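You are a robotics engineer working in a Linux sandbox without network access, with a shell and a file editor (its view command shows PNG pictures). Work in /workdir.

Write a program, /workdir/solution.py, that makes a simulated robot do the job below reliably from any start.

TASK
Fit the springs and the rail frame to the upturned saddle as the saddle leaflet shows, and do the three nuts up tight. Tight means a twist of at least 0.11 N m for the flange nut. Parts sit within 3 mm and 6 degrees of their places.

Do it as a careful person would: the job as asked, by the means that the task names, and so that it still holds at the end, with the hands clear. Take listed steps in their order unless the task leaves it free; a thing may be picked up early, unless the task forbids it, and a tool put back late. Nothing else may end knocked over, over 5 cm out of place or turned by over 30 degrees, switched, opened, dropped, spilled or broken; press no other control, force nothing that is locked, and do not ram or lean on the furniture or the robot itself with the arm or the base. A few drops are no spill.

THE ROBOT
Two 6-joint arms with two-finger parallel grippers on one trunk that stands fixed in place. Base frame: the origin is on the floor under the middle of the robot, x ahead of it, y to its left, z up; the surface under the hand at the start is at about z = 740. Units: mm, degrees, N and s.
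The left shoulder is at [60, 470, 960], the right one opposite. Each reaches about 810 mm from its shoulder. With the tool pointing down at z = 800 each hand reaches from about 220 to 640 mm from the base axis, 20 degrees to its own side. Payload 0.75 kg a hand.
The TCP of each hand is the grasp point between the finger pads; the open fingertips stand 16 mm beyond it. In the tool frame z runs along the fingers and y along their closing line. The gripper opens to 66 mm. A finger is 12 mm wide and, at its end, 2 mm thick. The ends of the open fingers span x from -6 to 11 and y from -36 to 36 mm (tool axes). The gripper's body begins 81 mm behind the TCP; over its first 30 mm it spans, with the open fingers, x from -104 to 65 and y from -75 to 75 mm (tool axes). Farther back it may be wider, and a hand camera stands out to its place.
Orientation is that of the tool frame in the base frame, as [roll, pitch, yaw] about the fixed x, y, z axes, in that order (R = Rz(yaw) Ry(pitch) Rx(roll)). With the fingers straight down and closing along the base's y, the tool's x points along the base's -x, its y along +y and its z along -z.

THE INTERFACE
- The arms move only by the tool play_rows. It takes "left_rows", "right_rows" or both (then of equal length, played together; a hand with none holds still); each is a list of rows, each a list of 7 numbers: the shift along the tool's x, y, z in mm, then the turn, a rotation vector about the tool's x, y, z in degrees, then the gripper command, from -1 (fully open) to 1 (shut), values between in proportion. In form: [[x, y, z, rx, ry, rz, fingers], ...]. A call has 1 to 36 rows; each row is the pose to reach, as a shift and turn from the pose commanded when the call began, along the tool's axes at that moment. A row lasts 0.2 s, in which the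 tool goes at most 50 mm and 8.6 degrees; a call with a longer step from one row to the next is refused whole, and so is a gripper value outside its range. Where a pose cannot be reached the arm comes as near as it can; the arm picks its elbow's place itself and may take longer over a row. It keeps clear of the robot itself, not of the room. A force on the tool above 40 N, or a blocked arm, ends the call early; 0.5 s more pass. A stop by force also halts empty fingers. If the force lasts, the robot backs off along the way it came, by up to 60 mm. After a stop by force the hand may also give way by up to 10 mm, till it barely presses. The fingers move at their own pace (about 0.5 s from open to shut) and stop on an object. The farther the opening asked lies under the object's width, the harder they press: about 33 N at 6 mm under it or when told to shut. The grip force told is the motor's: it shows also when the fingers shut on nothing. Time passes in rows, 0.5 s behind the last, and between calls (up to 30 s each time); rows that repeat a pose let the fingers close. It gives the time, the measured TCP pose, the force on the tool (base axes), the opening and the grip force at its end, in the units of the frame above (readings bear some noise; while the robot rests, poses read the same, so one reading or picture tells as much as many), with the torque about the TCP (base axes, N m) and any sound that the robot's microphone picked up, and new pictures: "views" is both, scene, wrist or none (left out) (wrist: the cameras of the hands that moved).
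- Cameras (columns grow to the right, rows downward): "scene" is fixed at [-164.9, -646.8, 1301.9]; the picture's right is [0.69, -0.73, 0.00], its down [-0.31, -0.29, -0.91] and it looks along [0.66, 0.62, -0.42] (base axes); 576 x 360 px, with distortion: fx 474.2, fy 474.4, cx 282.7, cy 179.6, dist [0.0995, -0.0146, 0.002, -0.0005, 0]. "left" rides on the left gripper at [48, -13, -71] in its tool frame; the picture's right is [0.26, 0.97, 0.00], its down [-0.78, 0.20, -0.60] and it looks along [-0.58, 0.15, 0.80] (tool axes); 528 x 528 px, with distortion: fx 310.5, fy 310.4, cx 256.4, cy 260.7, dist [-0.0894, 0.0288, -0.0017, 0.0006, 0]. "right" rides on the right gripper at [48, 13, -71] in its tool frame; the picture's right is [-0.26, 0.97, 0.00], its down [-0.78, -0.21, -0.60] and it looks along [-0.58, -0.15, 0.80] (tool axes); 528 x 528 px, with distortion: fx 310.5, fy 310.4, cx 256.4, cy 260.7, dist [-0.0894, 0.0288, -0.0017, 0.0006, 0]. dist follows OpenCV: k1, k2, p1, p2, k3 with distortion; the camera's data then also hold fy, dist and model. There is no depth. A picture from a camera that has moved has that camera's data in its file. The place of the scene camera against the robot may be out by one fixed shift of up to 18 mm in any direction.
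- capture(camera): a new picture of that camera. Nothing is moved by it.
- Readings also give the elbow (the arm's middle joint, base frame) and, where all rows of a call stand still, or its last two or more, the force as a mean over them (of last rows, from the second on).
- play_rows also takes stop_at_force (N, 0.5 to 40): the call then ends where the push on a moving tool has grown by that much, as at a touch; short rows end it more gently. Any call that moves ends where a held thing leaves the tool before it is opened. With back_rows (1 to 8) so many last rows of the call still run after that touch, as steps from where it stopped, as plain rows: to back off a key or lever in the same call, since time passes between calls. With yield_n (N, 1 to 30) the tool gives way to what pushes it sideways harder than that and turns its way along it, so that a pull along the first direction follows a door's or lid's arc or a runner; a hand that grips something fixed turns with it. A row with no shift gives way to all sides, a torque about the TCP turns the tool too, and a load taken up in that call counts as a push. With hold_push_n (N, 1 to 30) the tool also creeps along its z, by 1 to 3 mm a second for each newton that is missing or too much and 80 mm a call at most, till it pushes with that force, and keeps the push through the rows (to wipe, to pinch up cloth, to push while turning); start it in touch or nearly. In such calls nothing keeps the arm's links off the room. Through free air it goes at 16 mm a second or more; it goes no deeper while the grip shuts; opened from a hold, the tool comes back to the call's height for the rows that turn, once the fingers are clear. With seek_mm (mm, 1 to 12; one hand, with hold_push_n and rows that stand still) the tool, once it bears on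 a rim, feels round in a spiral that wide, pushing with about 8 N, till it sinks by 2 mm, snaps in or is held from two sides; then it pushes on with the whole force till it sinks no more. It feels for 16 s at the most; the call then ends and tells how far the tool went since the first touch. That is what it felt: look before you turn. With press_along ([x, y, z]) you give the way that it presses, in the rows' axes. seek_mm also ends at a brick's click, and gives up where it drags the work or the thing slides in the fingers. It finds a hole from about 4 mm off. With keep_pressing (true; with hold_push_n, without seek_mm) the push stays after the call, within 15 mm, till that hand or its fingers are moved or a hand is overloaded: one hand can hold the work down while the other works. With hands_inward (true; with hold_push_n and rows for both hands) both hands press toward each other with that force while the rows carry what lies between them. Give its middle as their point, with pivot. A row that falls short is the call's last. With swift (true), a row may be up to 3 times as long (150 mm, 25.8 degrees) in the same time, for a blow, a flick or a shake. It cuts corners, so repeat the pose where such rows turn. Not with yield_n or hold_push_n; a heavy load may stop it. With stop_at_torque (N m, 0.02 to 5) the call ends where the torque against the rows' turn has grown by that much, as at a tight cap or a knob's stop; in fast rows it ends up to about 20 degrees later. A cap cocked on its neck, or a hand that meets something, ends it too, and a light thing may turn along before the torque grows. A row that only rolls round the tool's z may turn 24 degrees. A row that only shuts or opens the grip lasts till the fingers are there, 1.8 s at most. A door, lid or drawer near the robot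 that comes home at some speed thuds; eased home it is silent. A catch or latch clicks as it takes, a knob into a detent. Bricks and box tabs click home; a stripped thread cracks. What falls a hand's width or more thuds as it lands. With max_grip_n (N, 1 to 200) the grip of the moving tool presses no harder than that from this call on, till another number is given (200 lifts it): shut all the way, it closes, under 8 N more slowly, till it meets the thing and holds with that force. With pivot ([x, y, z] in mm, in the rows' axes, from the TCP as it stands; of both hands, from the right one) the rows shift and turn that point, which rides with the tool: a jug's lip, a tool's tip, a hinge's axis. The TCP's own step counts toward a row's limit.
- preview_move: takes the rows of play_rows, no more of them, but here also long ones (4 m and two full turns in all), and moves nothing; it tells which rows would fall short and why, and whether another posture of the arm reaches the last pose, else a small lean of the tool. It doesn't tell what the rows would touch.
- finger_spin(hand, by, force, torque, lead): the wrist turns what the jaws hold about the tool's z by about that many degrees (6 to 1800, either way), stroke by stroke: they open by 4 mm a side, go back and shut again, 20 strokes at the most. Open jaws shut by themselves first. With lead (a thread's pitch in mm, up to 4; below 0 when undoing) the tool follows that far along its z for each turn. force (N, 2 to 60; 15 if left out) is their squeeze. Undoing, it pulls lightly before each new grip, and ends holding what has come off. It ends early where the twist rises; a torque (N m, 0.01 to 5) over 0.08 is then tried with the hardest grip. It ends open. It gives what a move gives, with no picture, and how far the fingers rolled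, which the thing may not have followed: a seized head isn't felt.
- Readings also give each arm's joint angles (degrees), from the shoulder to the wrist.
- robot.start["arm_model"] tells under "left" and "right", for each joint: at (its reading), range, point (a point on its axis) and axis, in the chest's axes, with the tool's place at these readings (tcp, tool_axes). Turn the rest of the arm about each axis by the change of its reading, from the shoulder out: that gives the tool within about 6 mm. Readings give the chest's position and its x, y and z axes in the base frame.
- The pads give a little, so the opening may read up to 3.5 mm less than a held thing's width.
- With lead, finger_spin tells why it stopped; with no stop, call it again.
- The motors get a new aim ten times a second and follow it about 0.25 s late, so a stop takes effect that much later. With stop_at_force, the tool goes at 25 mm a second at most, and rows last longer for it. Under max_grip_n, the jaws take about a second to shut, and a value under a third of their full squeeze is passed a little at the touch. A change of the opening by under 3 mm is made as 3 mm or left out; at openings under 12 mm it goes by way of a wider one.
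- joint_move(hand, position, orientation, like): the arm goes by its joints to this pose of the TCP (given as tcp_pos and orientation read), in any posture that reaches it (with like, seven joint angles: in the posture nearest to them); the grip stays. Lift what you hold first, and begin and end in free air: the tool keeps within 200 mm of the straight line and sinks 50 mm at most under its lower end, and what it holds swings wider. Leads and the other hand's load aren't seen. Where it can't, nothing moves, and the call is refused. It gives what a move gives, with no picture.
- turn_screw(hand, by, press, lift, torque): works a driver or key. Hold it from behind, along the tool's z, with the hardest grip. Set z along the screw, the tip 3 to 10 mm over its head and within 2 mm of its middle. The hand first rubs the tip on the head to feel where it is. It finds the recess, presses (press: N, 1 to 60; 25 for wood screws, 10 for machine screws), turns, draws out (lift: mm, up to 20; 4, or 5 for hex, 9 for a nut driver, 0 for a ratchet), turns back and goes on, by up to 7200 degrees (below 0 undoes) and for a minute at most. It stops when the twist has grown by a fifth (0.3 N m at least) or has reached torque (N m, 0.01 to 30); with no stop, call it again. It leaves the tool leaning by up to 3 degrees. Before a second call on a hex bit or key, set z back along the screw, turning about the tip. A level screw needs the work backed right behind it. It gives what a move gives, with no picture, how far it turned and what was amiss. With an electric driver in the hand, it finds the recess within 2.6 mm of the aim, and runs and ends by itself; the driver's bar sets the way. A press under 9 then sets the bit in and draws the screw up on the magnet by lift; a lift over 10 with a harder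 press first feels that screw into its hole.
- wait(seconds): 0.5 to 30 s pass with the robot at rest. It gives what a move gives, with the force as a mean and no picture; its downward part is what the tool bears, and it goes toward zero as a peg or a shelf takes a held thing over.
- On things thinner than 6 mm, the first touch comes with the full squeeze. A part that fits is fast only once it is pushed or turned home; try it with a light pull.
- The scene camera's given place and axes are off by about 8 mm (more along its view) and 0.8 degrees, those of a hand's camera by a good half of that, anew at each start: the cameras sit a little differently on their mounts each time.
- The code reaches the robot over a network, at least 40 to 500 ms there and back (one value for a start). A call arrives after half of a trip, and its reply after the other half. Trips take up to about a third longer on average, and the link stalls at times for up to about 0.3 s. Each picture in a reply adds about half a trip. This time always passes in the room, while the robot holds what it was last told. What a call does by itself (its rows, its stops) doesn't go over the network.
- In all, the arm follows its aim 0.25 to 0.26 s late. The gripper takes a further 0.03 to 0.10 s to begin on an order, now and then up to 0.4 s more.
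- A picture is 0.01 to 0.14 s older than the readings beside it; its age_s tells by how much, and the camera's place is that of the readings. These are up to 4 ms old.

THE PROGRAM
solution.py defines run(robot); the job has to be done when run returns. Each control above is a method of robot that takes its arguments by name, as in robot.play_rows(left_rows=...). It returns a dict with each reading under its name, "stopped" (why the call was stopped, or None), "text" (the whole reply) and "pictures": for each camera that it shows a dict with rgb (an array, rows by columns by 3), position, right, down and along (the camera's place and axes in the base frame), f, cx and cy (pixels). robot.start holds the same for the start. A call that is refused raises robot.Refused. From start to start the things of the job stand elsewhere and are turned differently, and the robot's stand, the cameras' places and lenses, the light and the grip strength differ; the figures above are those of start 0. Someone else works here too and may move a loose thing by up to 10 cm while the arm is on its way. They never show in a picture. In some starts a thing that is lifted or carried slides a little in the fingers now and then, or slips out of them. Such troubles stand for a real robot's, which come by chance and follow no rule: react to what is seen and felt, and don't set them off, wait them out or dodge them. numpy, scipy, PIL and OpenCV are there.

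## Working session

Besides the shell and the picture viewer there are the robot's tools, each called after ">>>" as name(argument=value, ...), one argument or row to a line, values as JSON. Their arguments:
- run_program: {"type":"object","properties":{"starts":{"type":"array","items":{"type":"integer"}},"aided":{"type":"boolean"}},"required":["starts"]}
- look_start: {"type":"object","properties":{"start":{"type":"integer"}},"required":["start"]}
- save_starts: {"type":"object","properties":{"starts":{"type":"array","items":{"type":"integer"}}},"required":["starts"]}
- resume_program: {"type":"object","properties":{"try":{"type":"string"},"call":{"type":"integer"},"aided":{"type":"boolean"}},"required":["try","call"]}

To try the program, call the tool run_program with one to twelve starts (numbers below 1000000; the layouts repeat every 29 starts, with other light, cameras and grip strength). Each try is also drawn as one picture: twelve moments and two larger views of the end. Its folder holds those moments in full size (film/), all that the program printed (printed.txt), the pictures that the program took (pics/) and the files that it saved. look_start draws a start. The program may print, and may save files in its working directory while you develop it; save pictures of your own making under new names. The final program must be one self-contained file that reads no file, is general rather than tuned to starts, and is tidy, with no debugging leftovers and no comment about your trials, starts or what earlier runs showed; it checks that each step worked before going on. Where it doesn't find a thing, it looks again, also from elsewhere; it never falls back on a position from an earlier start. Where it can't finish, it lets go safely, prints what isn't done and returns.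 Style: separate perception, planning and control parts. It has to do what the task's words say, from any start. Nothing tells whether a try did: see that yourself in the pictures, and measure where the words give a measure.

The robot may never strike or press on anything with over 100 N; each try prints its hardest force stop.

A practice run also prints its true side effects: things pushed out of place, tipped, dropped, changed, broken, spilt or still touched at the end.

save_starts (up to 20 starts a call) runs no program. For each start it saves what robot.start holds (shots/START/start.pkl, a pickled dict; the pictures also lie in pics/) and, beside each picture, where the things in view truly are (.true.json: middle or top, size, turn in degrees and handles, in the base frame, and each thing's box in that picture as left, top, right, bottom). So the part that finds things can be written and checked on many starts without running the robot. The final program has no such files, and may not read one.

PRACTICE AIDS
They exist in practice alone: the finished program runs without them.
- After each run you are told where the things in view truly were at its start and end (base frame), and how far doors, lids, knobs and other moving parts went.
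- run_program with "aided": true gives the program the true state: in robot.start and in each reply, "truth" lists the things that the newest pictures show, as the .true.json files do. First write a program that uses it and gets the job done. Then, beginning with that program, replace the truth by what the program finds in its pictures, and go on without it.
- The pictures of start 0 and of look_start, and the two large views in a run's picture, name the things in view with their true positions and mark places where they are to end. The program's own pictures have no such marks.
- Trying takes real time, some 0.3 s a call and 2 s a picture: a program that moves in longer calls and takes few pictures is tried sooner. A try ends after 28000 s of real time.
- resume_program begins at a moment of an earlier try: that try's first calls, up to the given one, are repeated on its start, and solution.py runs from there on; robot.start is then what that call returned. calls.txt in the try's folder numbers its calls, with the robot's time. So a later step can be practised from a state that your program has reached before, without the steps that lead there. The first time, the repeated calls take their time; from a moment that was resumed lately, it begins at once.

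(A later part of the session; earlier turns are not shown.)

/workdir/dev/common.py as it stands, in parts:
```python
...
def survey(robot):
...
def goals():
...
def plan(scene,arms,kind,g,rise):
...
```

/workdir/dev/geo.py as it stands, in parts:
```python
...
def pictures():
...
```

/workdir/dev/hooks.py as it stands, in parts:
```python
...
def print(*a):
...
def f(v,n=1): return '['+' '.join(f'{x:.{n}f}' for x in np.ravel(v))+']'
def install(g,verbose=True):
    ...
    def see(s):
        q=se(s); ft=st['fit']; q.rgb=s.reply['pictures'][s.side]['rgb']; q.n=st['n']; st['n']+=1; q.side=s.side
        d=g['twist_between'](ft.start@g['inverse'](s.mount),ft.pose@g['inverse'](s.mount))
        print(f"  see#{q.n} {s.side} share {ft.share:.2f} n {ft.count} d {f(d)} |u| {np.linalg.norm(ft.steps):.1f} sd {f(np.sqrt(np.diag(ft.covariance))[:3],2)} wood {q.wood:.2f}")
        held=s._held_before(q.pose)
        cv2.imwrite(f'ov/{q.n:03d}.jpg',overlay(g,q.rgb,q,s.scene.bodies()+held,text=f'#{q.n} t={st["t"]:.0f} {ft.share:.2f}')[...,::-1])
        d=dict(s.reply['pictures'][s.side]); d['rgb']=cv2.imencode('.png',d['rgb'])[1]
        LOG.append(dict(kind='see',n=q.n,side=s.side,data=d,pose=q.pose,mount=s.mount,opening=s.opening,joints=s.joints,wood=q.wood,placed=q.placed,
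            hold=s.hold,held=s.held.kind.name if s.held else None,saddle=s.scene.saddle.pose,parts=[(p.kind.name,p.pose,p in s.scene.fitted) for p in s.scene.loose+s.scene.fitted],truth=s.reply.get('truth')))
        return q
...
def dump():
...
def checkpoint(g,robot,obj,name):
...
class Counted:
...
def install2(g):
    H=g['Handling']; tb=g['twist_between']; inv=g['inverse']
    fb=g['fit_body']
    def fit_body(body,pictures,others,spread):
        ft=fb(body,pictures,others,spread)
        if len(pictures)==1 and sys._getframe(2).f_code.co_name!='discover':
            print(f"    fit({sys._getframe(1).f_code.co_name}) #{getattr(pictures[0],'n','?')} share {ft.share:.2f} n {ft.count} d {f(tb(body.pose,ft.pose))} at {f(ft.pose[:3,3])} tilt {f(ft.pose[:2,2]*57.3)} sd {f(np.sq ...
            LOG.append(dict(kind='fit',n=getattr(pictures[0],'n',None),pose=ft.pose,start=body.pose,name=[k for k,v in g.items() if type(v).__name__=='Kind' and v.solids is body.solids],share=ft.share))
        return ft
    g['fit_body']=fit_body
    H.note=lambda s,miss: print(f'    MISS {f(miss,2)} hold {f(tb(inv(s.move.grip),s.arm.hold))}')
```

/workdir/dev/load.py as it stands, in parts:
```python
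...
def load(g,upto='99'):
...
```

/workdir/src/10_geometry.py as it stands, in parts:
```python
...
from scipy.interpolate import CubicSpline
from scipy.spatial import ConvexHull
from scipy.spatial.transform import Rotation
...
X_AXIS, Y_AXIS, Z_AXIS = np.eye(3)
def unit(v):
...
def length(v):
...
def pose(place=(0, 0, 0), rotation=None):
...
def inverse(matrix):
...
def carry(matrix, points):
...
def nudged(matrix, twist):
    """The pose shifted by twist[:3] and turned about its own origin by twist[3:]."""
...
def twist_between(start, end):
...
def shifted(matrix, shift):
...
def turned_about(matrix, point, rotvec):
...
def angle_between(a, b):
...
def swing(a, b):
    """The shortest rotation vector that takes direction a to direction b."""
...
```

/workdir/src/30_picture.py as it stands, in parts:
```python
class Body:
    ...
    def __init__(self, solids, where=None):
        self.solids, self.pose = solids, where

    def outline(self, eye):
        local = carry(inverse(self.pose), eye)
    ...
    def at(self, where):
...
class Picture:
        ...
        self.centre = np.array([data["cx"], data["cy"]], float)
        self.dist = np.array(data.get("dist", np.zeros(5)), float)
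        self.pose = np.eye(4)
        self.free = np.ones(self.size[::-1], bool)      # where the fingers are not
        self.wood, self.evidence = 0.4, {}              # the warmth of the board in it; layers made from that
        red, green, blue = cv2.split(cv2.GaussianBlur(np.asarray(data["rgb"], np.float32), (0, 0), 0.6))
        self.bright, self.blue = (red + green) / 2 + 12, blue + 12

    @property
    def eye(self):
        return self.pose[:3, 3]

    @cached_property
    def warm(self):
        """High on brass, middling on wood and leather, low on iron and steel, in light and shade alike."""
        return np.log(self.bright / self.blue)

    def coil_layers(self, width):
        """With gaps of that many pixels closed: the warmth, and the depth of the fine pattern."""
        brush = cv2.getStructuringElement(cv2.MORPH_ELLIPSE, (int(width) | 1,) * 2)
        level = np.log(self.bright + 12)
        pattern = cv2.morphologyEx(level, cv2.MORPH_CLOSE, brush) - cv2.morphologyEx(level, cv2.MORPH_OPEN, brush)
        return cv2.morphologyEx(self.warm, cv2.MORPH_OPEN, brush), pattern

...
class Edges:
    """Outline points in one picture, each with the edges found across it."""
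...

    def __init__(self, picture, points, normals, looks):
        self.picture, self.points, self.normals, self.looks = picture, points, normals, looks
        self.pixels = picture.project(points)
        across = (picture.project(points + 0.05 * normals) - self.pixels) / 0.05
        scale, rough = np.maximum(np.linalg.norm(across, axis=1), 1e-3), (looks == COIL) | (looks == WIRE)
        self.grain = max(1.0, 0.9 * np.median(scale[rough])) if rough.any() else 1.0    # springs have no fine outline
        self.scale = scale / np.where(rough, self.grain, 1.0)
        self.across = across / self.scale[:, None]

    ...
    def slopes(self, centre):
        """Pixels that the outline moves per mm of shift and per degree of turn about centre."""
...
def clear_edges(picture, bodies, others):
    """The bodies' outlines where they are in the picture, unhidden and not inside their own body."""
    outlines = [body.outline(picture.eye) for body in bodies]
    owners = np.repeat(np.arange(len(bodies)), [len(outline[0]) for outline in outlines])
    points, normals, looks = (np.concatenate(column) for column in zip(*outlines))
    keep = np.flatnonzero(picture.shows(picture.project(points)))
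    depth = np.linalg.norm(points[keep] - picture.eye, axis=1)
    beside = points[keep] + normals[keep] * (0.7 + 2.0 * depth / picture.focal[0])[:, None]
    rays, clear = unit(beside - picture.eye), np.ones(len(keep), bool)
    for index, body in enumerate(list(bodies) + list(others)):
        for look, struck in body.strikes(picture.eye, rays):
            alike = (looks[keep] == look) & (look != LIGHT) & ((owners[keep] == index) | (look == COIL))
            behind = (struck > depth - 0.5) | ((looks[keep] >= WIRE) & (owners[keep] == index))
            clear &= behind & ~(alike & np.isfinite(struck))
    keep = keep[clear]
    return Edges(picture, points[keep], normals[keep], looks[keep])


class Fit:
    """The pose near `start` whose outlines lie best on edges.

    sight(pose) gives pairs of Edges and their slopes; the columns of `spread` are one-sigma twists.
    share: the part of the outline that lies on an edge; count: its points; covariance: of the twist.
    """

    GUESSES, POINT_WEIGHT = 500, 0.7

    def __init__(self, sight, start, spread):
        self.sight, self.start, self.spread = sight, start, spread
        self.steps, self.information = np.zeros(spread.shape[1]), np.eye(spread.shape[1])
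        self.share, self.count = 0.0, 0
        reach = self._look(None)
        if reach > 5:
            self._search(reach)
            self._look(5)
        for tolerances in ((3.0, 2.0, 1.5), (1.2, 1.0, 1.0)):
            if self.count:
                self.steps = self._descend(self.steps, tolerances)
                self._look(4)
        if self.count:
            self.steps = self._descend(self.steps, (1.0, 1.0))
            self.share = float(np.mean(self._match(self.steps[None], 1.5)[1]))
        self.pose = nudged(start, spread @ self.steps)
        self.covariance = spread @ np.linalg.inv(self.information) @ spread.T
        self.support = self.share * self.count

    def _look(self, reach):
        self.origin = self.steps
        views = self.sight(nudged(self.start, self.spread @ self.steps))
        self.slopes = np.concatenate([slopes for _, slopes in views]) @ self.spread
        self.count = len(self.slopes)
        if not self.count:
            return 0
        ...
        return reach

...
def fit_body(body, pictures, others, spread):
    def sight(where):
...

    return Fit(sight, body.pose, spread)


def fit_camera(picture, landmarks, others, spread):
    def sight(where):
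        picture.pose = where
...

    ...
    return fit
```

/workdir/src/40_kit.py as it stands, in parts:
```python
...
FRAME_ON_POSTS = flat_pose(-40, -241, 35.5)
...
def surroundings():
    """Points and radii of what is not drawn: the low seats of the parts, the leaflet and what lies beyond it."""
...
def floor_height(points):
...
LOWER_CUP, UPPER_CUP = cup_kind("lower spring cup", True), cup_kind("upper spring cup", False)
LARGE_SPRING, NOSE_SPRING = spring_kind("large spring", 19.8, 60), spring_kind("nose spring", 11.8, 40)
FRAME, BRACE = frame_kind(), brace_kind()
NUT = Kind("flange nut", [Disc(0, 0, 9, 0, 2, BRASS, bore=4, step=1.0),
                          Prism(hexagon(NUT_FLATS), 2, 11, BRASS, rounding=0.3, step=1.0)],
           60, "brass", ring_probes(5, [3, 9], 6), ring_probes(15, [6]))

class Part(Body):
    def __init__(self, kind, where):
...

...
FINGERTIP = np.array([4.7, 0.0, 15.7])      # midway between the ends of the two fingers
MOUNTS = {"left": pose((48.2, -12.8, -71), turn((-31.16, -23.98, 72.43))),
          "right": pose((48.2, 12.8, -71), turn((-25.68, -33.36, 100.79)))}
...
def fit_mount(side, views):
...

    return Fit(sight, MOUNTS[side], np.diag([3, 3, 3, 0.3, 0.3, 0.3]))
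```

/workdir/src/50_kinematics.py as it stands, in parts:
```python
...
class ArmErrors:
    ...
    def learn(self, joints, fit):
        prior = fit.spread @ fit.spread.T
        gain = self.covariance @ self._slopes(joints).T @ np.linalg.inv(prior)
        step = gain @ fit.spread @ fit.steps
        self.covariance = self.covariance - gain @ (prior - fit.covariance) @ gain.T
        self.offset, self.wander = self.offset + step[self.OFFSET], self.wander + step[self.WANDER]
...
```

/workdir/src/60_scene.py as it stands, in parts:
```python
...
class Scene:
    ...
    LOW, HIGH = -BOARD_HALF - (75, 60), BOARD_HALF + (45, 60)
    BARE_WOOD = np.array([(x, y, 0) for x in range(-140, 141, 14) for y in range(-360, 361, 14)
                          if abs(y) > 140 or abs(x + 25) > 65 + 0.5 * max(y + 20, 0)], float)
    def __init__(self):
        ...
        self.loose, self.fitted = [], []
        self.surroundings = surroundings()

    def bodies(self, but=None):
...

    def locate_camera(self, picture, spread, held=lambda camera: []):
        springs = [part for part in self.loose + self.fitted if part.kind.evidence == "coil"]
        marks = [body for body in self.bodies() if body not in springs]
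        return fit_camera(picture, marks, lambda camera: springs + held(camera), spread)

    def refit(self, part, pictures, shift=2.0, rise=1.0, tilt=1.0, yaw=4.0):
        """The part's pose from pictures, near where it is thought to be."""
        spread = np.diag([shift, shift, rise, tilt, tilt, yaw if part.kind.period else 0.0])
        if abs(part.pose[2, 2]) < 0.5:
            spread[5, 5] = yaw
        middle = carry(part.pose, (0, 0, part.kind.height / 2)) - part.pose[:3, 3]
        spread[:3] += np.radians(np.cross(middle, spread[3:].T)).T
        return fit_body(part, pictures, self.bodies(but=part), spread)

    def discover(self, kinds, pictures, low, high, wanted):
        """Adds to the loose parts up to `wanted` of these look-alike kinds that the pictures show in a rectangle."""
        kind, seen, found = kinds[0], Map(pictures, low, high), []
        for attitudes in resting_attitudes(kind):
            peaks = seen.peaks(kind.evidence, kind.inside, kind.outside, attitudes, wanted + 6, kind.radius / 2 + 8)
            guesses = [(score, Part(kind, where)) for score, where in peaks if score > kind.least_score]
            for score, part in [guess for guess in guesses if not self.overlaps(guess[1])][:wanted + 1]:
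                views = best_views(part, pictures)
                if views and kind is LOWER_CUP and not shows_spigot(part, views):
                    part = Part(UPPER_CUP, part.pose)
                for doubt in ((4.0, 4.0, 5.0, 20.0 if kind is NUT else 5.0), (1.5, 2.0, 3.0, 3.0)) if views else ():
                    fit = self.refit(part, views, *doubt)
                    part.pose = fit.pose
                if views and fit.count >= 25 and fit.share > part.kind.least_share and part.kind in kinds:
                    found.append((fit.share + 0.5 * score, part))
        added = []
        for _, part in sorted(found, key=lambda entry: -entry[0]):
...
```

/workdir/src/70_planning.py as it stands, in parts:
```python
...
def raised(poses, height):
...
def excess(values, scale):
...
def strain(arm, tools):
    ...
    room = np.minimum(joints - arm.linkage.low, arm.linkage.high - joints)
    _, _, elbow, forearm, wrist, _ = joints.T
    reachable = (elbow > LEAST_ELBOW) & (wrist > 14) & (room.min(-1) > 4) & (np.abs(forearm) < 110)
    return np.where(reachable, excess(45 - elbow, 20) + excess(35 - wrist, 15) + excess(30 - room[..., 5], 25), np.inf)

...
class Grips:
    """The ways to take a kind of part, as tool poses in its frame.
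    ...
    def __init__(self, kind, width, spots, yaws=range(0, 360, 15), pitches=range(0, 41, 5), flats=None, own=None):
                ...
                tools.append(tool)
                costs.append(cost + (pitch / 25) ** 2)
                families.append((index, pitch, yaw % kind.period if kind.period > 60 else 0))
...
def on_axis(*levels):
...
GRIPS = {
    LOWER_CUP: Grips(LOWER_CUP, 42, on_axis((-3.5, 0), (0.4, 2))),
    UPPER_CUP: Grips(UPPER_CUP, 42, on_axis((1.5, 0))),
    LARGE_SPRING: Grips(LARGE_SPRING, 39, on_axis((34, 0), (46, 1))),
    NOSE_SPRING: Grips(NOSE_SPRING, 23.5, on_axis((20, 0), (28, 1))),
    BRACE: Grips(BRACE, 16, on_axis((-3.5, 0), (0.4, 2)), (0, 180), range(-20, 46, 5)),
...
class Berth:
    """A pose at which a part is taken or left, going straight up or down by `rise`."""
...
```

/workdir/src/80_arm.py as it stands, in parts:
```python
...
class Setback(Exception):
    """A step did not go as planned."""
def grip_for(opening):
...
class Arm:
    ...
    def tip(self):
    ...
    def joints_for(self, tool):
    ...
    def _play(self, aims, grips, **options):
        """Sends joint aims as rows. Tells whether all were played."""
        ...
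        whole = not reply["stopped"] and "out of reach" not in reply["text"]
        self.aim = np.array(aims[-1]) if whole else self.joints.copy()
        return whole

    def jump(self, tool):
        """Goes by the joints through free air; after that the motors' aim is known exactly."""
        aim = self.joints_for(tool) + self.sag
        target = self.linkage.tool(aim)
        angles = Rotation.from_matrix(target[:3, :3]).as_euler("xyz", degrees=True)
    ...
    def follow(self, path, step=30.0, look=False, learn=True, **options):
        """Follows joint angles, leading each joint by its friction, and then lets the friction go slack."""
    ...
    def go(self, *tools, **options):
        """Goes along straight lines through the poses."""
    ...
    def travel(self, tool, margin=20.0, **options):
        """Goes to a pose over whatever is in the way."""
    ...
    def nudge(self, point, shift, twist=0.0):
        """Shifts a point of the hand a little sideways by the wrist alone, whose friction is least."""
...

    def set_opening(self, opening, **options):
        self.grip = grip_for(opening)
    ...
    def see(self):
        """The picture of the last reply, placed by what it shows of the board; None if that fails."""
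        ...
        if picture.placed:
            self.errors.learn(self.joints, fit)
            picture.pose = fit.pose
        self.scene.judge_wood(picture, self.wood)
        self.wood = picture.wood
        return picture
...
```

```bash
cd /workdir && python3 - <<'E'
def sub(fn,a,b,n=1):
    s=open(fn).read(); assert a in s,(fn,a); open(fn,'w').write(s.replace(a,b,n))
P='src/30_picture.py'
sub(P,'''    keep = keep[clear]
    return Edges(picture, points[keep], normals[keep], looks[keep])''','''    keep = keep[clear]
    return Edges(picture, points[keep], normals[keep], looks[keep], owners[keep])''')
sub(P,'''    def __init__(self, picture, points, normals, looks):
        self.picture, self.points, self.normals, self.looks = picture, points, normals, looks
''','''    def __init__(self, picture, points, normals, looks, owners=None):
        self.picture, self.points, self.normals, self.looks, self.owners = picture, points, normals, looks, owners
''')
sub(P,'''    """The pose near `start` whose outlines lie best on edges.

    sight(pose) gives pairs of Edges and their slopes; the columns of `spread` are one-sigma twists.
    share: the part of the outline that lies on an edge; count: its points; covariance: of the twist.
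    """''','''    """The poses near `starts` whose outlines lie best on edges.

    sight(*poses) gives pairs of Edges and their slopes; the columns of `spread` are one-sigma twists.
    share: the part of the outline that lies on an edge; count: its points; covariance: of the twists.
    """''')
sub(P,'''    def __init__(self, sight, start, spread):
        self.sight, self.start, self.spread = sight, start, spread''','''    def __init__(self, sight, starts, spread):
        self.sight, self.starts, self.spread = sight, starts, spread''')
sub(P,'''        self.pose = nudged(start, spread @ self.steps)
''','''        self.pose = self.poses[0]
''')
sub(P,'''    def _look(self, reach):
        self.origin = self.steps
        views = self.sight(nudged(self.start, self.spread @ self.steps))
''','''    @property
    def poses(self):
        return [nudged(start, twist) for start, twist in zip(self.starts, (self.spread @ self.steps).reshape(-1, 6))]

    def _look(self, reach):
        self.origin = self.steps
        views = self.sight(*self.poses)
''')
s=open(P).read()
s=s.replace('return Fit(sight, body.pose, spread)','return Fit(sight, [body.pose], spread)')
s=s[:s.index('def fit_camera(')]
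open(P,'w').write(s)
sub('src/40_kit.py','return Fit(sight, MOUNTS[side],','return Fit(sight, [MOUNTS[side]],')
sub('src/50_kinematics.py','''        prior = fit.spread @ fit.spread.T
''','''        prior = (fit.spread @ fit.spread.T)[:6, :6]
''')
sub('src/50_kinematics.py','''        step = gain @ fit.spread @ fit.steps
        self.covariance = self.covariance - gain @ (prior - fit.covariance) @ gain.T''','''        step = gain @ (fit.spread @ fit.steps)[:6]
        self.covariance = self.covariance - gain @ (prior - fit.covariance[:6, :6]) @ gain.T''')
sub('src/10_geometry.py','from scipy.spatial import ConvexHull','from scipy.linalg import block_diag\nfrom scipy.spatial import ConvexHull')
S='src/60_scene.py'
s=open(S).read()
i=s.index('    def locate_camera('); j=s.index('    def refit(')
s=s[:i]+'''    def locate_camera(self, picture, spread, held=lambda camera: []):
        """Fits the camera's pose and, with it, where the saddle has slid to between its pegs."""
        def sight(camera, saddle):
            picture.pose, slide = camera, saddle @ inverse(self.saddle.pose)
            riding = [body.at(slide @ body.pose) for body in [self.saddle] + self.fitted if body.sharp]
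            lying = [body for body in [self.board] + self.loose if body.sharp]
            edges = clear_edges(picture, riding + lying, [body for body in self.bodies() if not body.sharp] + held(camera))
            return [(edges, np.c_[-edges.slopes(picture.eye),
                                  edges.slopes(saddle[:3, 3]) * (edges.owners < len(riding))[:, None]])]

        start = picture.pose
        fit = Fit(sight, [start, self.saddle.pose], block_diag(spread, self.SLIDES @ np.linalg.cholesky(self.saddle_doubt)))
        picture.pose = start
        return fit

    def follow_saddle(self, fit):
        slide = fit.poses[1] @ inverse(self.saddle.pose)
        for body in [self.saddle] + self.fitted:
            body.pose = slide @ body.pose
        self.saddle_doubt = self.SLIDES.T @ fit.covariance[6:, 6:] @ self.SLIDES + np.diag([0.15, 0.15, 0.06]) ** 2

    def saddle_touched(self):
        self.saddle_doubt = self.saddle_doubt + np.diag([1.2, 1.2, 0.6]) ** 2

'''+s[j:]
s=s.replace('''        self.surroundings = surroundings()
''','''        self.surroundings, self.saddle_doubt = surroundings(), np.diag([0.5, 0.5, 0.2]) ** 2
''')
s=s.replace('''    BARE_WOOD =''','''    SLIDES = np.eye(6)[:, [0, 1, 5]]
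    BARE_WOOD =''')
s=s.replace('''    def discover(''','''    def pin_down(self, part, pictures, doubt):
        """As refit, but a part that stands level on its seat, the board or the table is put at just that height."""
        free = self.refit(part, pictures, doubt, doubt / 2, doubt / 2 + 0.5, doubt)
        place, axis = free.pose[:3, 3], free.pose[:3, 2]
        seats = [z for x, y, z in SEATS.get(part.kind, ()) if length(place[:2] - (x, y)) < 5]
        height = seats[0] if seats else float(floor_height(place))
        if abs(place[2] - height) > 4 or angle_between(axis, Z_AXIS) > 7 or (part.kind is FRAME and not seats):
            return free
        level = turned_about(free.pose, carry(free.pose, (0, 0, part.kind.height / 2)), swing(axis, Z_AXIS))
        sight = level[:3, 3] - pictures[0].eye
        level = shifted(level, sight * (height - level[2, 3]) / sight[2])
        resting = fit_body(part.at(level), pictures, self.bodies(but=part), self.SLIDES * (1.5, 1.5, 3 * bool(part.kind.period)))
        return resting if resting.share > 0.8 * free.share else free

    def discover(''')
s=s.replace('''                for doubt in ((4.0, 4.0, 5.0, 20.0 if kind is NUT else 5.0), (1.5, 2.0, 3.0, 3.0)) if views else ():
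                    fit = self.refit(part, views, *doubt)
                    part.pose = fit.pose
                if views and fit.count >= 25 and fit.share > part.kind.least_share and part.kind in kinds:
                    found.append((fit.share + 0.5 * score, part))
''','''                if views and part.kind in kinds:
                    part.pose = self.refit(part, views, 4.0, 4.0, 5.0, 20.0 if kind is NUT else 5.0).pose
                    fit = self.pin_down(part, views, 3.0)
                    part.pose = fit.pose
                    if fit.count >= 25 and fit.share > part.kind.least_share:
                        found.append((fit.share + 0.5 * score, part))
''')
open(S,'w').write(s)
sub(P,'''        self.solids, self.pose = solids, where
''','''        self.solids, self.pose = solids, where
        self.sharp = solids[0].look != COIL     # whether its outline is fine enough to steer by
''')
sub('src/40_kit.py','''class Part(Body):''','''SEATS = {LOWER_CUP: [(-95, 190, 8), (-20, 190, 8)], UPPER_CUP: [(-95, 330, 4), (-20, 330, 4)], BRACE: [(70, 285, 9)],
         NUT: [(75, -177, 8), (75, -239, 8), (75, -301, 8)], FRAME: [tuple(FRAME_ON_POSTS[:3, 3])]}


class Part(Body):''')
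A='src/80_arm.py'
sub(A,'''        self.aim = np.array(aims[-1]) if whole else self.joints.copy()
''','''        self.aim = np.array(aims[-1])
        if not whole:       # the robot now takes the measured pose for its aim, and bears the sag by itself
            self.aim, self.sag = self.joints.copy(), np.zeros(6)
''')
sub(A,'''        aim = self.joints_for(tool) + self.sag
        target''','''        self.sag = self.SAG.copy()
        aim = self.joints_for(tool) + self.sag
        target''')
sub(A,'''            self.errors.learn(self.joints, fit)
            picture.pose = fit.pose
''','''            self.errors.learn(self.joints, fit)
            self.scene.follow_saddle(fit)
            picture.pose = fit.pose
''')
sub(A,'''    def set_opening(''','''    def feel_down(self, force, width):
        """Presses straight down and feels round for a hole."""
        below = self.linkage.tool(self.joints_for(raised(self.tool, -20)))
        way = unit(carry(inverse(self.linkage.tool(self.joints)), below[:3, 3]))
        self._play([self.aim] * 3, self.grip, hold_push_n=force, seek_mm=width, press_along=way.tolist(), views="wrist")
        return self.see()

    def set_opening(''')
sub('src/70_planning.py','costs.append(cost + (pitch / 25) ** 2)','costs.append(cost + (pitch / 25) ** 2)')
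sub('src/70_planning.py','''    _, _, elbow, forearm, wrist, _ = joints.T
''','''    _, _, elbow, forearm, wrist, roll = joints.T
''')
sub('src/70_planning.py','''    return np.where(reachable, excess(45 - elbow, 20) + excess(35 - wrist, 15) + excess(30 - room[..., 5], 25), np.inf)''',
'''    cost = excess(45 - elbow, 20) + excess(35 - wrist, 15) + excess(30 - room[..., 5], 25) + (roll / 150) ** 2
    return np.where(reachable, cost, np.inf)''')
sub('src/70_planning.py','UPPER_CUP: Grips(UPPER_CUP, 42, on_axis((1.5, 0))),','UPPER_CUP: Grips(UPPER_CUP, 42, on_axis((2, 0))),')
sub('dev/hooks.py',"ft.start@g","ft.starts[0]@g")
sub('dev/hooks.py',"wood {q.wood:.2f}\")","wood {q.wood:.2f} saddle {f(g['twist_between'](g['SADDLE_ON_BOARD'],s.scene.saddle.pose)[[0,1,5]])}\")")
sub('dev/hooks.py',"sys._getframe(2).f_code.co_name!='discover'","'discover' not in [sys._getframe(k).f_code.co_name for k in (1,2,3)]")
E
cat > src/85_handling.py <<'E'
# ======================================================================================
# Control: taking a part and putting it in its place
# ======================================================================================


class Handling:
    """One arm's work on one part, along a planned move."""

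    def __init__(self, move, part):
        self.arm, self.scene, self.part, self.grip = move.arm, move.arm.scene, part, move.grip
        self.kind, self.width = part.kind, GRIPS[part.kind].width
        self.place = inverse(self.scene.saddle.pose) @ move.goal

    # ---- taking

    def take(self):
        arm, part = self.arm, self.part
        arm.grip = -1.0
        self._resight(arm.travel(raised(part.pose @ self.grip, 55), 30, look=True), 4.0)
        arm.grip = grip_for(self.width + Berth.SLACK)
        above = self.kind.height - carry(self.grip, FINGERTIP)[2] + 5
        self._resight(arm.go(raised(part.pose @ self.grip, min(above, 18)), step=15, look=True), 1.5)
        target = part.pose @ self.grip
        for _ in range(3):
            arm.go(target, step=8)
            if length(twist_between(arm.tool, target)[:3]) < 1.5:
                break
        arm.set_opening(0)
        self.scene.loose.remove(part)
        arm.held, arm.hold = part, inverse(arm.tool) @ part.pose
        arm.hold[1, 3] = inverse(self.grip)[1, 3]
        self._find_in_hand(arm.go(raised(arm.tool, 30), step=8, look=True))

    def _resight(self, picture, doubt):
        fit = self.scene.pin_down(self.part, [picture], doubt)
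        if fit.share < self.kind.least_share:
            raise Setback(f"the {self.kind.name} is not where it was")
        self.part.pose = fit.pose

    def _find_in_hand(self, picture):
        arm = self.arm
        tool = picture.pose @ inverse(arm.mount)
        where = tool @ arm.hold
        spread = np.kron(np.eye(2), tool[:3, :3]) * (1.0, 0.4, 1.0, 1.0, 2.5, 1.0)
        spread[:3] += np.radians(np.cross(spread[3:].T, where[:3, 3] - carry(tool, FINGERTIP))).T
        fit = fit_body(self.part.at(where), [picture], self.scene.bodies(), spread)
        if fit.share < 0.25:
            raise Setback(f"the {self.kind.name} is not in the hand")
        arm.hold = inverse(tool) @ fit.pose

    # ---- putting

    def _goal(self, height):
        return raised(self.scene.saddle.pose @ self.place, height)

    def _tool_for(self, height):
        return self._goal(height) @ inverse(self.arm.hold)

    @property
    def height(self):
        """Of the held part over its place."""
        return (self.arm.tool @ self.arm.hold)[2, 3] - self._goal(0)[2, 3]

    def align(self, height, tolerance=1.0):
        """Brings the part to a height over its place, and there into line with it."""
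        arm = self.arm
        picture = arm.go(self._tool_for(height), step=10, look=True)
        for _ in range(3):
            self._find_in_hand(picture)
            where = arm.tool @ arm.hold
            miss = twist_between(where, self._goal(height))
            twist = miss[5] if self.kind.period > 60 else 0.0
            self.note(miss)
            if length(miss[:2]) + abs(twist) < tolerance and abs(miss[2]) < 3:
                break
            if length(miss[:2]) < 3 and abs(miss[2]) < 3:
                picture = arm.nudge(where[:3, 3], miss[:3], twist)
            else:
                picture = arm.go(self._tool_for(height), step=10, look=True)

    def thread(self, gate):
        """Gets the part over the tips of its studs, which it meets at the height `gate`."""
        arm = self.arm
        for attempt in range(4):
            self.align(gate + 5)
            self.scene.saddle_touched()
            self._find_in_hand(arm.go(self._tool_for(gate - 9), step=3, learn=False, look=True))
            self.note([self.height - gate])
            if self.height > gate - 3.5:
                self.scene.saddle_touched()
                self._find_in_hand(arm.feel_down(4, 3 + attempt))
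                self.note([self.height - gate])
            if self.height < gate - 3.5:
                return
            arm.go(raised(arm.tool, 10), step=5)
        raise Setback(f"the {self.kind.name} does not go onto its stud")

    def lower(self, slack=1.5):
        """Lowers the part to its place, pushing a little more each time that it sticks."""
        for push in (1, 5, 10):
            self.scene.saddle_touched()
            self._find_in_hand(self.arm.go(self._tool_for(-push), step=8, learn=False, look=True))
            self.note([self.height])
            if self.height < slack:
                return

    def note(self, miss):
        pass

    def let_go(self):
        arm, part = self.arm, self.part
        part.pose = arm.tool @ arm.hold
        arm.follow([arm.joints, arm.joints], learn=False)
        arm.set_opening(self.width + Berth.SLACK)
        arm.held = None


E
sed -i 's/inv(s.move.grip)/inv(s.grip)/' dev/hooks.py
cat > solution.py <<'E'
import sys; sys.path.insert(0,'/workdir/dev')
import load; load.load(globals(),'89')
import hooks; from hooks import f, print
hooks.install(globals()); hooks.install2(globals()); exec(open('/workdir/dev/common.py').read())
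def run(robot):
    try: main(hooks.Counted(robot))
    finally: hooks.dump()
def main(robot):
    scene,arms=survey(robot)
    hooks.checkpoint(globals(),robot,(scene,arms),'survey')
    for k,(kind,g,gate) in enumerate(goals()[:9]):
        m,p=plan(scene,arms,kind,g,gate); H=Handling(m,p); A=m.arm
        H.take()
        A.travel(H._tool_for(gate+18),12)
        if kind is LARGE_SPRING: H.align(gate+5,4); H.align(12,1.2)
        elif kind is NOSE_SPRING: H.align(gate+5,2); H.align(14,1.2)
        else: H.thread(gate)
        H.lower()
        H.let_go()
        if kind is LOWER_CUP: p.pose=scene.saddle.pose@pose(g[:3,3]*(1,1,0)+(0,0,23.2))
        scene.fitted.append(p); scene.saddle_touched()
        q=A.go(raised(A.tool,35),step=10,look=True); ft=scene.refit(p,[q],1.5,2,2,1)
        print('RESULT',kind.name,f(twist_between(scene.saddle.pose@g,ft.pose)))
        p.pose=ft.pose if kind is FRAME else scene.saddle.pose@(g if kind is not LOWER_CUP else raised(g,-4.8))
        A.go(raised(A.tool,max(125-A.tip[2],5)))
        hooks.checkpoint(globals(),robot,(scene,arms),f'done{k}')
E
cd dev && sed -i 's/if kind in (LOWER_CUP,UPPER_CUP): shows.*//' t_detect.py && python3 t_detect.py 007_start0 007_start16 | cut -c1-120
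```

```text
007_start0
  rail frame 4.6s
     rail frame [-71.9 -276.4 27.6] tilt 10 yaw -139 | rail frame [8.1 -9.4 12.6] 131.0 10
  large spring 4.7s
     large spring [116.7 137.9 30.0] tilt 0 yaw -0 | large coil spring [0.7 0.9 0.0] -131.0 0
     large spring [-178.9 227.5 21.0] tilt 0 yaw -0 | large coil spring [0.1 -0.5 -0.0] 24.0 0
  lower spring cup 1.4s
     lower spring cup [-94.9 190.1 12.5] tilt 0 yaw 0 | spring cup [0.1 0.1 0.5] -90.0 0
     lower spring cup [-19.7 190.1 12.5] tilt 0 yaw 0 | spring cup [0.3 0.1 0.5] -90.0 0
     upper spring cup [-95.1 329.9 8.5] tilt 0 yaw -0 | spring cup [-0.1 -0.1 0.5] -90.0 180
     upper spring cup [-19.9 329.9 8.5] tilt 0 yaw -0 | spring cup [0.1 -0.1 0.5] -90.0 180
  cross brace 1.2s
     cross brace [70.8 285.7 11.0] tilt 0 yaw 90 | cross brace [0.8 0.7 0.0] -90.0 0
  nose spring 2.5s
     nose spring [129.5 -46.7 20.0] tilt 0 yaw -0 | small nose spring [0.5 0.3 0.0] -138.0 0
  flange nut 1.5s
     flange nut [75.3 -301.4 13.5] tilt 0 yaw 0 | flange nut [0.3 -0.4 0.5] -90.0 0
     flange nut [75.5 -239.2 13.5] tilt 0 yaw 1 | flange nut [0.5 -0.2 0.5] -90.0 0
     flange nut [75.1 -177.0 13.5] tilt 0 yaw -1 | flange nut [0.1 0.0 0.5] -90.0 0
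007_start16
  rail frame 4.1s
     rail frame [-85.5 -341.1 26.6] tilt 12 yaw 78 | rail frame [-12.5 1.9 12.6] -12.0 12
  large spring 3.7s
     large spring [-177.4 48.7 21.0] tilt 0 yaw 0 | large coil spring [-0.4 0.7 0.0] -54.0 0
     large spring [-152.1 399.2 30.8] tilt 2 yaw 0 | large coil spring [-1.1 5.2 5.8] -86.0 14
  lower spring cup 1.2s
     lower spring cup [-94.9 190.0 12.5] tilt 0 yaw 0 | spring cup [0.1 0.0 0.5] -90.0 0
     upper spring cup [-94.9 330.8 8.5] tilt 0 yaw -0 | spring cup [0.1 0.8 0.5] -90.0 180
     upper spring cup [-19.9 330.4 8.5] tilt 0 yaw 0 | spring cup [0.1 0.4 0.5] -90.0 180
     lower spring cup [-19.9 190.0 12.5] tilt 0 yaw 0 | spring cup [0.1 -0.0 0.5] -90.0 0
  cross brace 1.0s
     cross brace [70.4 285.3 11.0] tilt 0 yaw 90 | cross brace [0.4 0.3 0.0] -90.0 0
  nose spring 2.4s
  flange nut 1.6s
     flange nut [75.4 -176.8 13.7] tilt 7 yaw 0 | flange nut [0.4 0.2 0.7] -90.0 0
     flange nut [75.9 -301.4 13.5] tilt 0 yaw 0 | flange nut [0.9 -0.4 0.5] -90.0 0
     flange nut [75.3 -239.1 13.5] tilt 0 yaw -1 | flange nut [0.3 -0.1 0.5] -90.0 0
```

>>> run_program(
  starts=[0,9],
)

```text
start 0: the program crashed; ended at 78 s after 26 calls; force stops 0; side effects: sd seat is still touched; picture: runs/011_start0/film.png
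truly, at the start (base frame, mm): spring cup middle [385.0, 200.0, 761.0], turned -90.0 degrees; spring cup middle [385.0, 340.0, 757.0], turned -90.0 degrees; large coil spring middle [301.0, 238.0, 770.0], turned 24.0 degrees; spring cup middle [460.0, 200.0, 761.0], turned -90.0 degrees; spring cup middle [460.0, 340.0, 757.0], turned -90.0 degrees; large coil spring middle [596.0, 147.0, 779.0], turned -131.0 degrees; small nose spring middle [609.0, -37.0, 769.0], turned -138.0 degrees; rail frame middle [400.0, -257.0, 764.0], turned 131.0 degrees; cross brace middle [550.0, 295.0, 760.0], turned -90.0 degrees; flange nut middle [555.0, -167.0, 762.0], turned -90.0 degrees; flange nut middle [555.0, -229.0, 762.0], turned -90.0 degrees; flange nut middle [555.0, -291.0, 762.0], turned -90.0 degrees; saddle top middle [455.0, 15.0, 805.0], turned -90.0 degrees; saddle board middle [480.0, 10.0, 764.0], turned -90.0 degrees
truly, at the end (base frame, mm): spring cup middle [385.0, 200.0, 761.0], turned -90.0 degrees; spring cup middle [385.0, 340.0, 757.0], turned -90.0 degrees; large coil spring middle [301.0, 238.0, 770.0], turned 24.0 degrees; spring cup middle [515.0, 90.0, 792.0], turned -61.0 degrees; spring cup middle [460.0, 340.0, 757.0], turned -90.0 degrees; large coil spring middle [596.0, 147.0, 779.0], turned -131.0 degrees; small nose spring middle [609.0, -37.0, 769.0], turned -138.0 degrees; rail frame middle [400.0, -257.0, 764.0], turned 131.0 degrees; cross brace middle [550.0, 295.0, 760.0], turned -90.0 degrees; flange nut middle [555.0, -167.0, 762.0], turned -90.0 degrees; flange nut middle [555.0, -229.0, 762.0], turned -90.0 degrees; flange nut middle [555.0, -291.0, 762.0], turned -90.0 degrees; saddle top middle [455.0, 15.0, 805.0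], turned -90.0 degrees; saddle board middle [480.0, 10.0, 764.0], turned -90.0 degrees; orange t-shirt middle [787.0, 65.0, 766.0], its own corners (two of the hem, then the upper outer ends) [[764.0, 120.0, 746.0], [811.0, 95.0, 742.0], [753.0, 56.0, 741.0], [933.0, 67.0, 747.0]], the middle of its top edge [825.0, 26.0, 742.0], 20% lying open; folded orange t-shirt middle [775.0, 292.0, 771.0], turned -89.0 degrees
real time 107
Traceback (most recent call last):
  File "solution.py", line 6, in run
    try: main(hooks.Counted(robot))
         ~~~~^^^^^^^^^^^^^^^^^^^^^^
  File "solution.py", line 18, in main
    H.lower()
    ~~~~~~~^^
  File "/workdir/src/85_handling.py", line 102, in lower
    self._find_in_hand(self.arm.go(self._tool_for(-push), step=8, learn=False, look=True))
    ~~~~~~~~~~~~~~~~~~^^^^^^^^^^^^^^^^^^^^^^^^^^^^^^^^^^^^^^^^^^^^^^^^^^^^^^^^^^^^^^^^^^^^
  File "/workdir/src/85_handling.py", line 48, in _find_in_hand
    raise Setback(f"the {self.kind.name} is not in the hand")
<run_path>.Setback: the lower spring cup is not in the hand

start 9: the program crashed; ended at 227 s after 86 calls; force stops 0; side effects: sd spring is still touched; picture: runs/011_start9/film.png
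truly, at the start (base frame, mm): spring cup middle [385.0, 100.0, 761.0], turned -90.0 degrees; spring cup middle [385.0, 240.0, 757.0], turned -90.0 degrees; large coil spring middle [304.0, -136.0, 770.0], turned 164.0 degrees; spring cup middle [460.0, 100.0, 761.0], turned -90.0 degrees; spring cup middle [460.0, 240.0, 757.0], turned -90.0 degrees; large coil spring middle [309.0, 207.0, 770.0], turned 24.0 degrees; small nose spring middle [308.0, 37.0, 760.0], turned 124.0 degrees; rail frame middle [440.0, -341.0, 782.0], turned -90.0 degrees; cross brace middle [550.0, 195.0, 760.0], turned -90.0 degrees; flange nut middle [555.0, -267.0, 762.0], turned -90.0 degrees; flange nut middle [555.0, -329.0, 762.0], turned -90.0 degrees; flange nut middle [555.0, -391.0, 762.0], turned -90.0 degrees; saddle top middle [455.0, -85.0, 805.0], turned -90.0 degrees; saddle board middle [480.0, -90.0, 764.0], turned -90.0 degrees
truly, at the end (base frame, mm): spring cup middle [516.0, -11.0, 776.0], turned -90.0 degrees; spring cup middle [385.0, 240.0, 757.0], turned -90.0 degrees; large coil spring middle [516.0, -11.0, 805.0], turned -156.0 degrees; spring cup middle [396.0, -8.0, 776.0], turned -75.0 degrees; spring cup middle [460.0, 240.0, 757.0], turned -90.0 degrees; large coil spring middle [2.0, 30.0, 965.0], turned 30.0 degrees; small nose spring middle [308.0, 37.0, 760.0], turned 124.0 degrees; rail frame middle [440.0, -341.0, 782.0], turned -90.0 degrees; cross brace middle [550.0, 195.0, 760.0], turned -90.0 degrees; flange nut middle [555.0, -267.0, 762.0], turned -90.0 degrees; flange nut middle [555.0, -329.0, 762.0], turned -90.0 degrees; flange nut middle [555.0, -391.0, 762.0], turned -90.0 degrees; saddle board middle [480.0, -90.0, 764.0],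 turned -90.0 degrees; saddle top middle [455.0, -85.0, 805.0], turned -91.0 degrees; cage nut middle [590.0, -615.0, 761.0], turned -90.0 degrees
real time 373
Traceback (most recent call last):
  File "solution.py", line 6, in run
    try: main(hooks.Counted(robot))
         ~~~~^^^^^^^^^^^^^^^^^^^^^^
  File "solution.py", line 15, in main
    if kind is LARGE_SPRING: H.align(gate+5,4); H.align(12,1.2)
                             ~~~~~~~^^^^^^^^^^
  File "/workdir/src/85_handling.py", line 79, in align
    picture = arm.go(self._tool_for(height), step=10, look=True)
  File "/workdir/src/80_arm.py", line 107, in go
    raise Setback(f"the {self.side} arm was stopped on its way")
<run_path>.Setback: the left arm was stopped on its way
```

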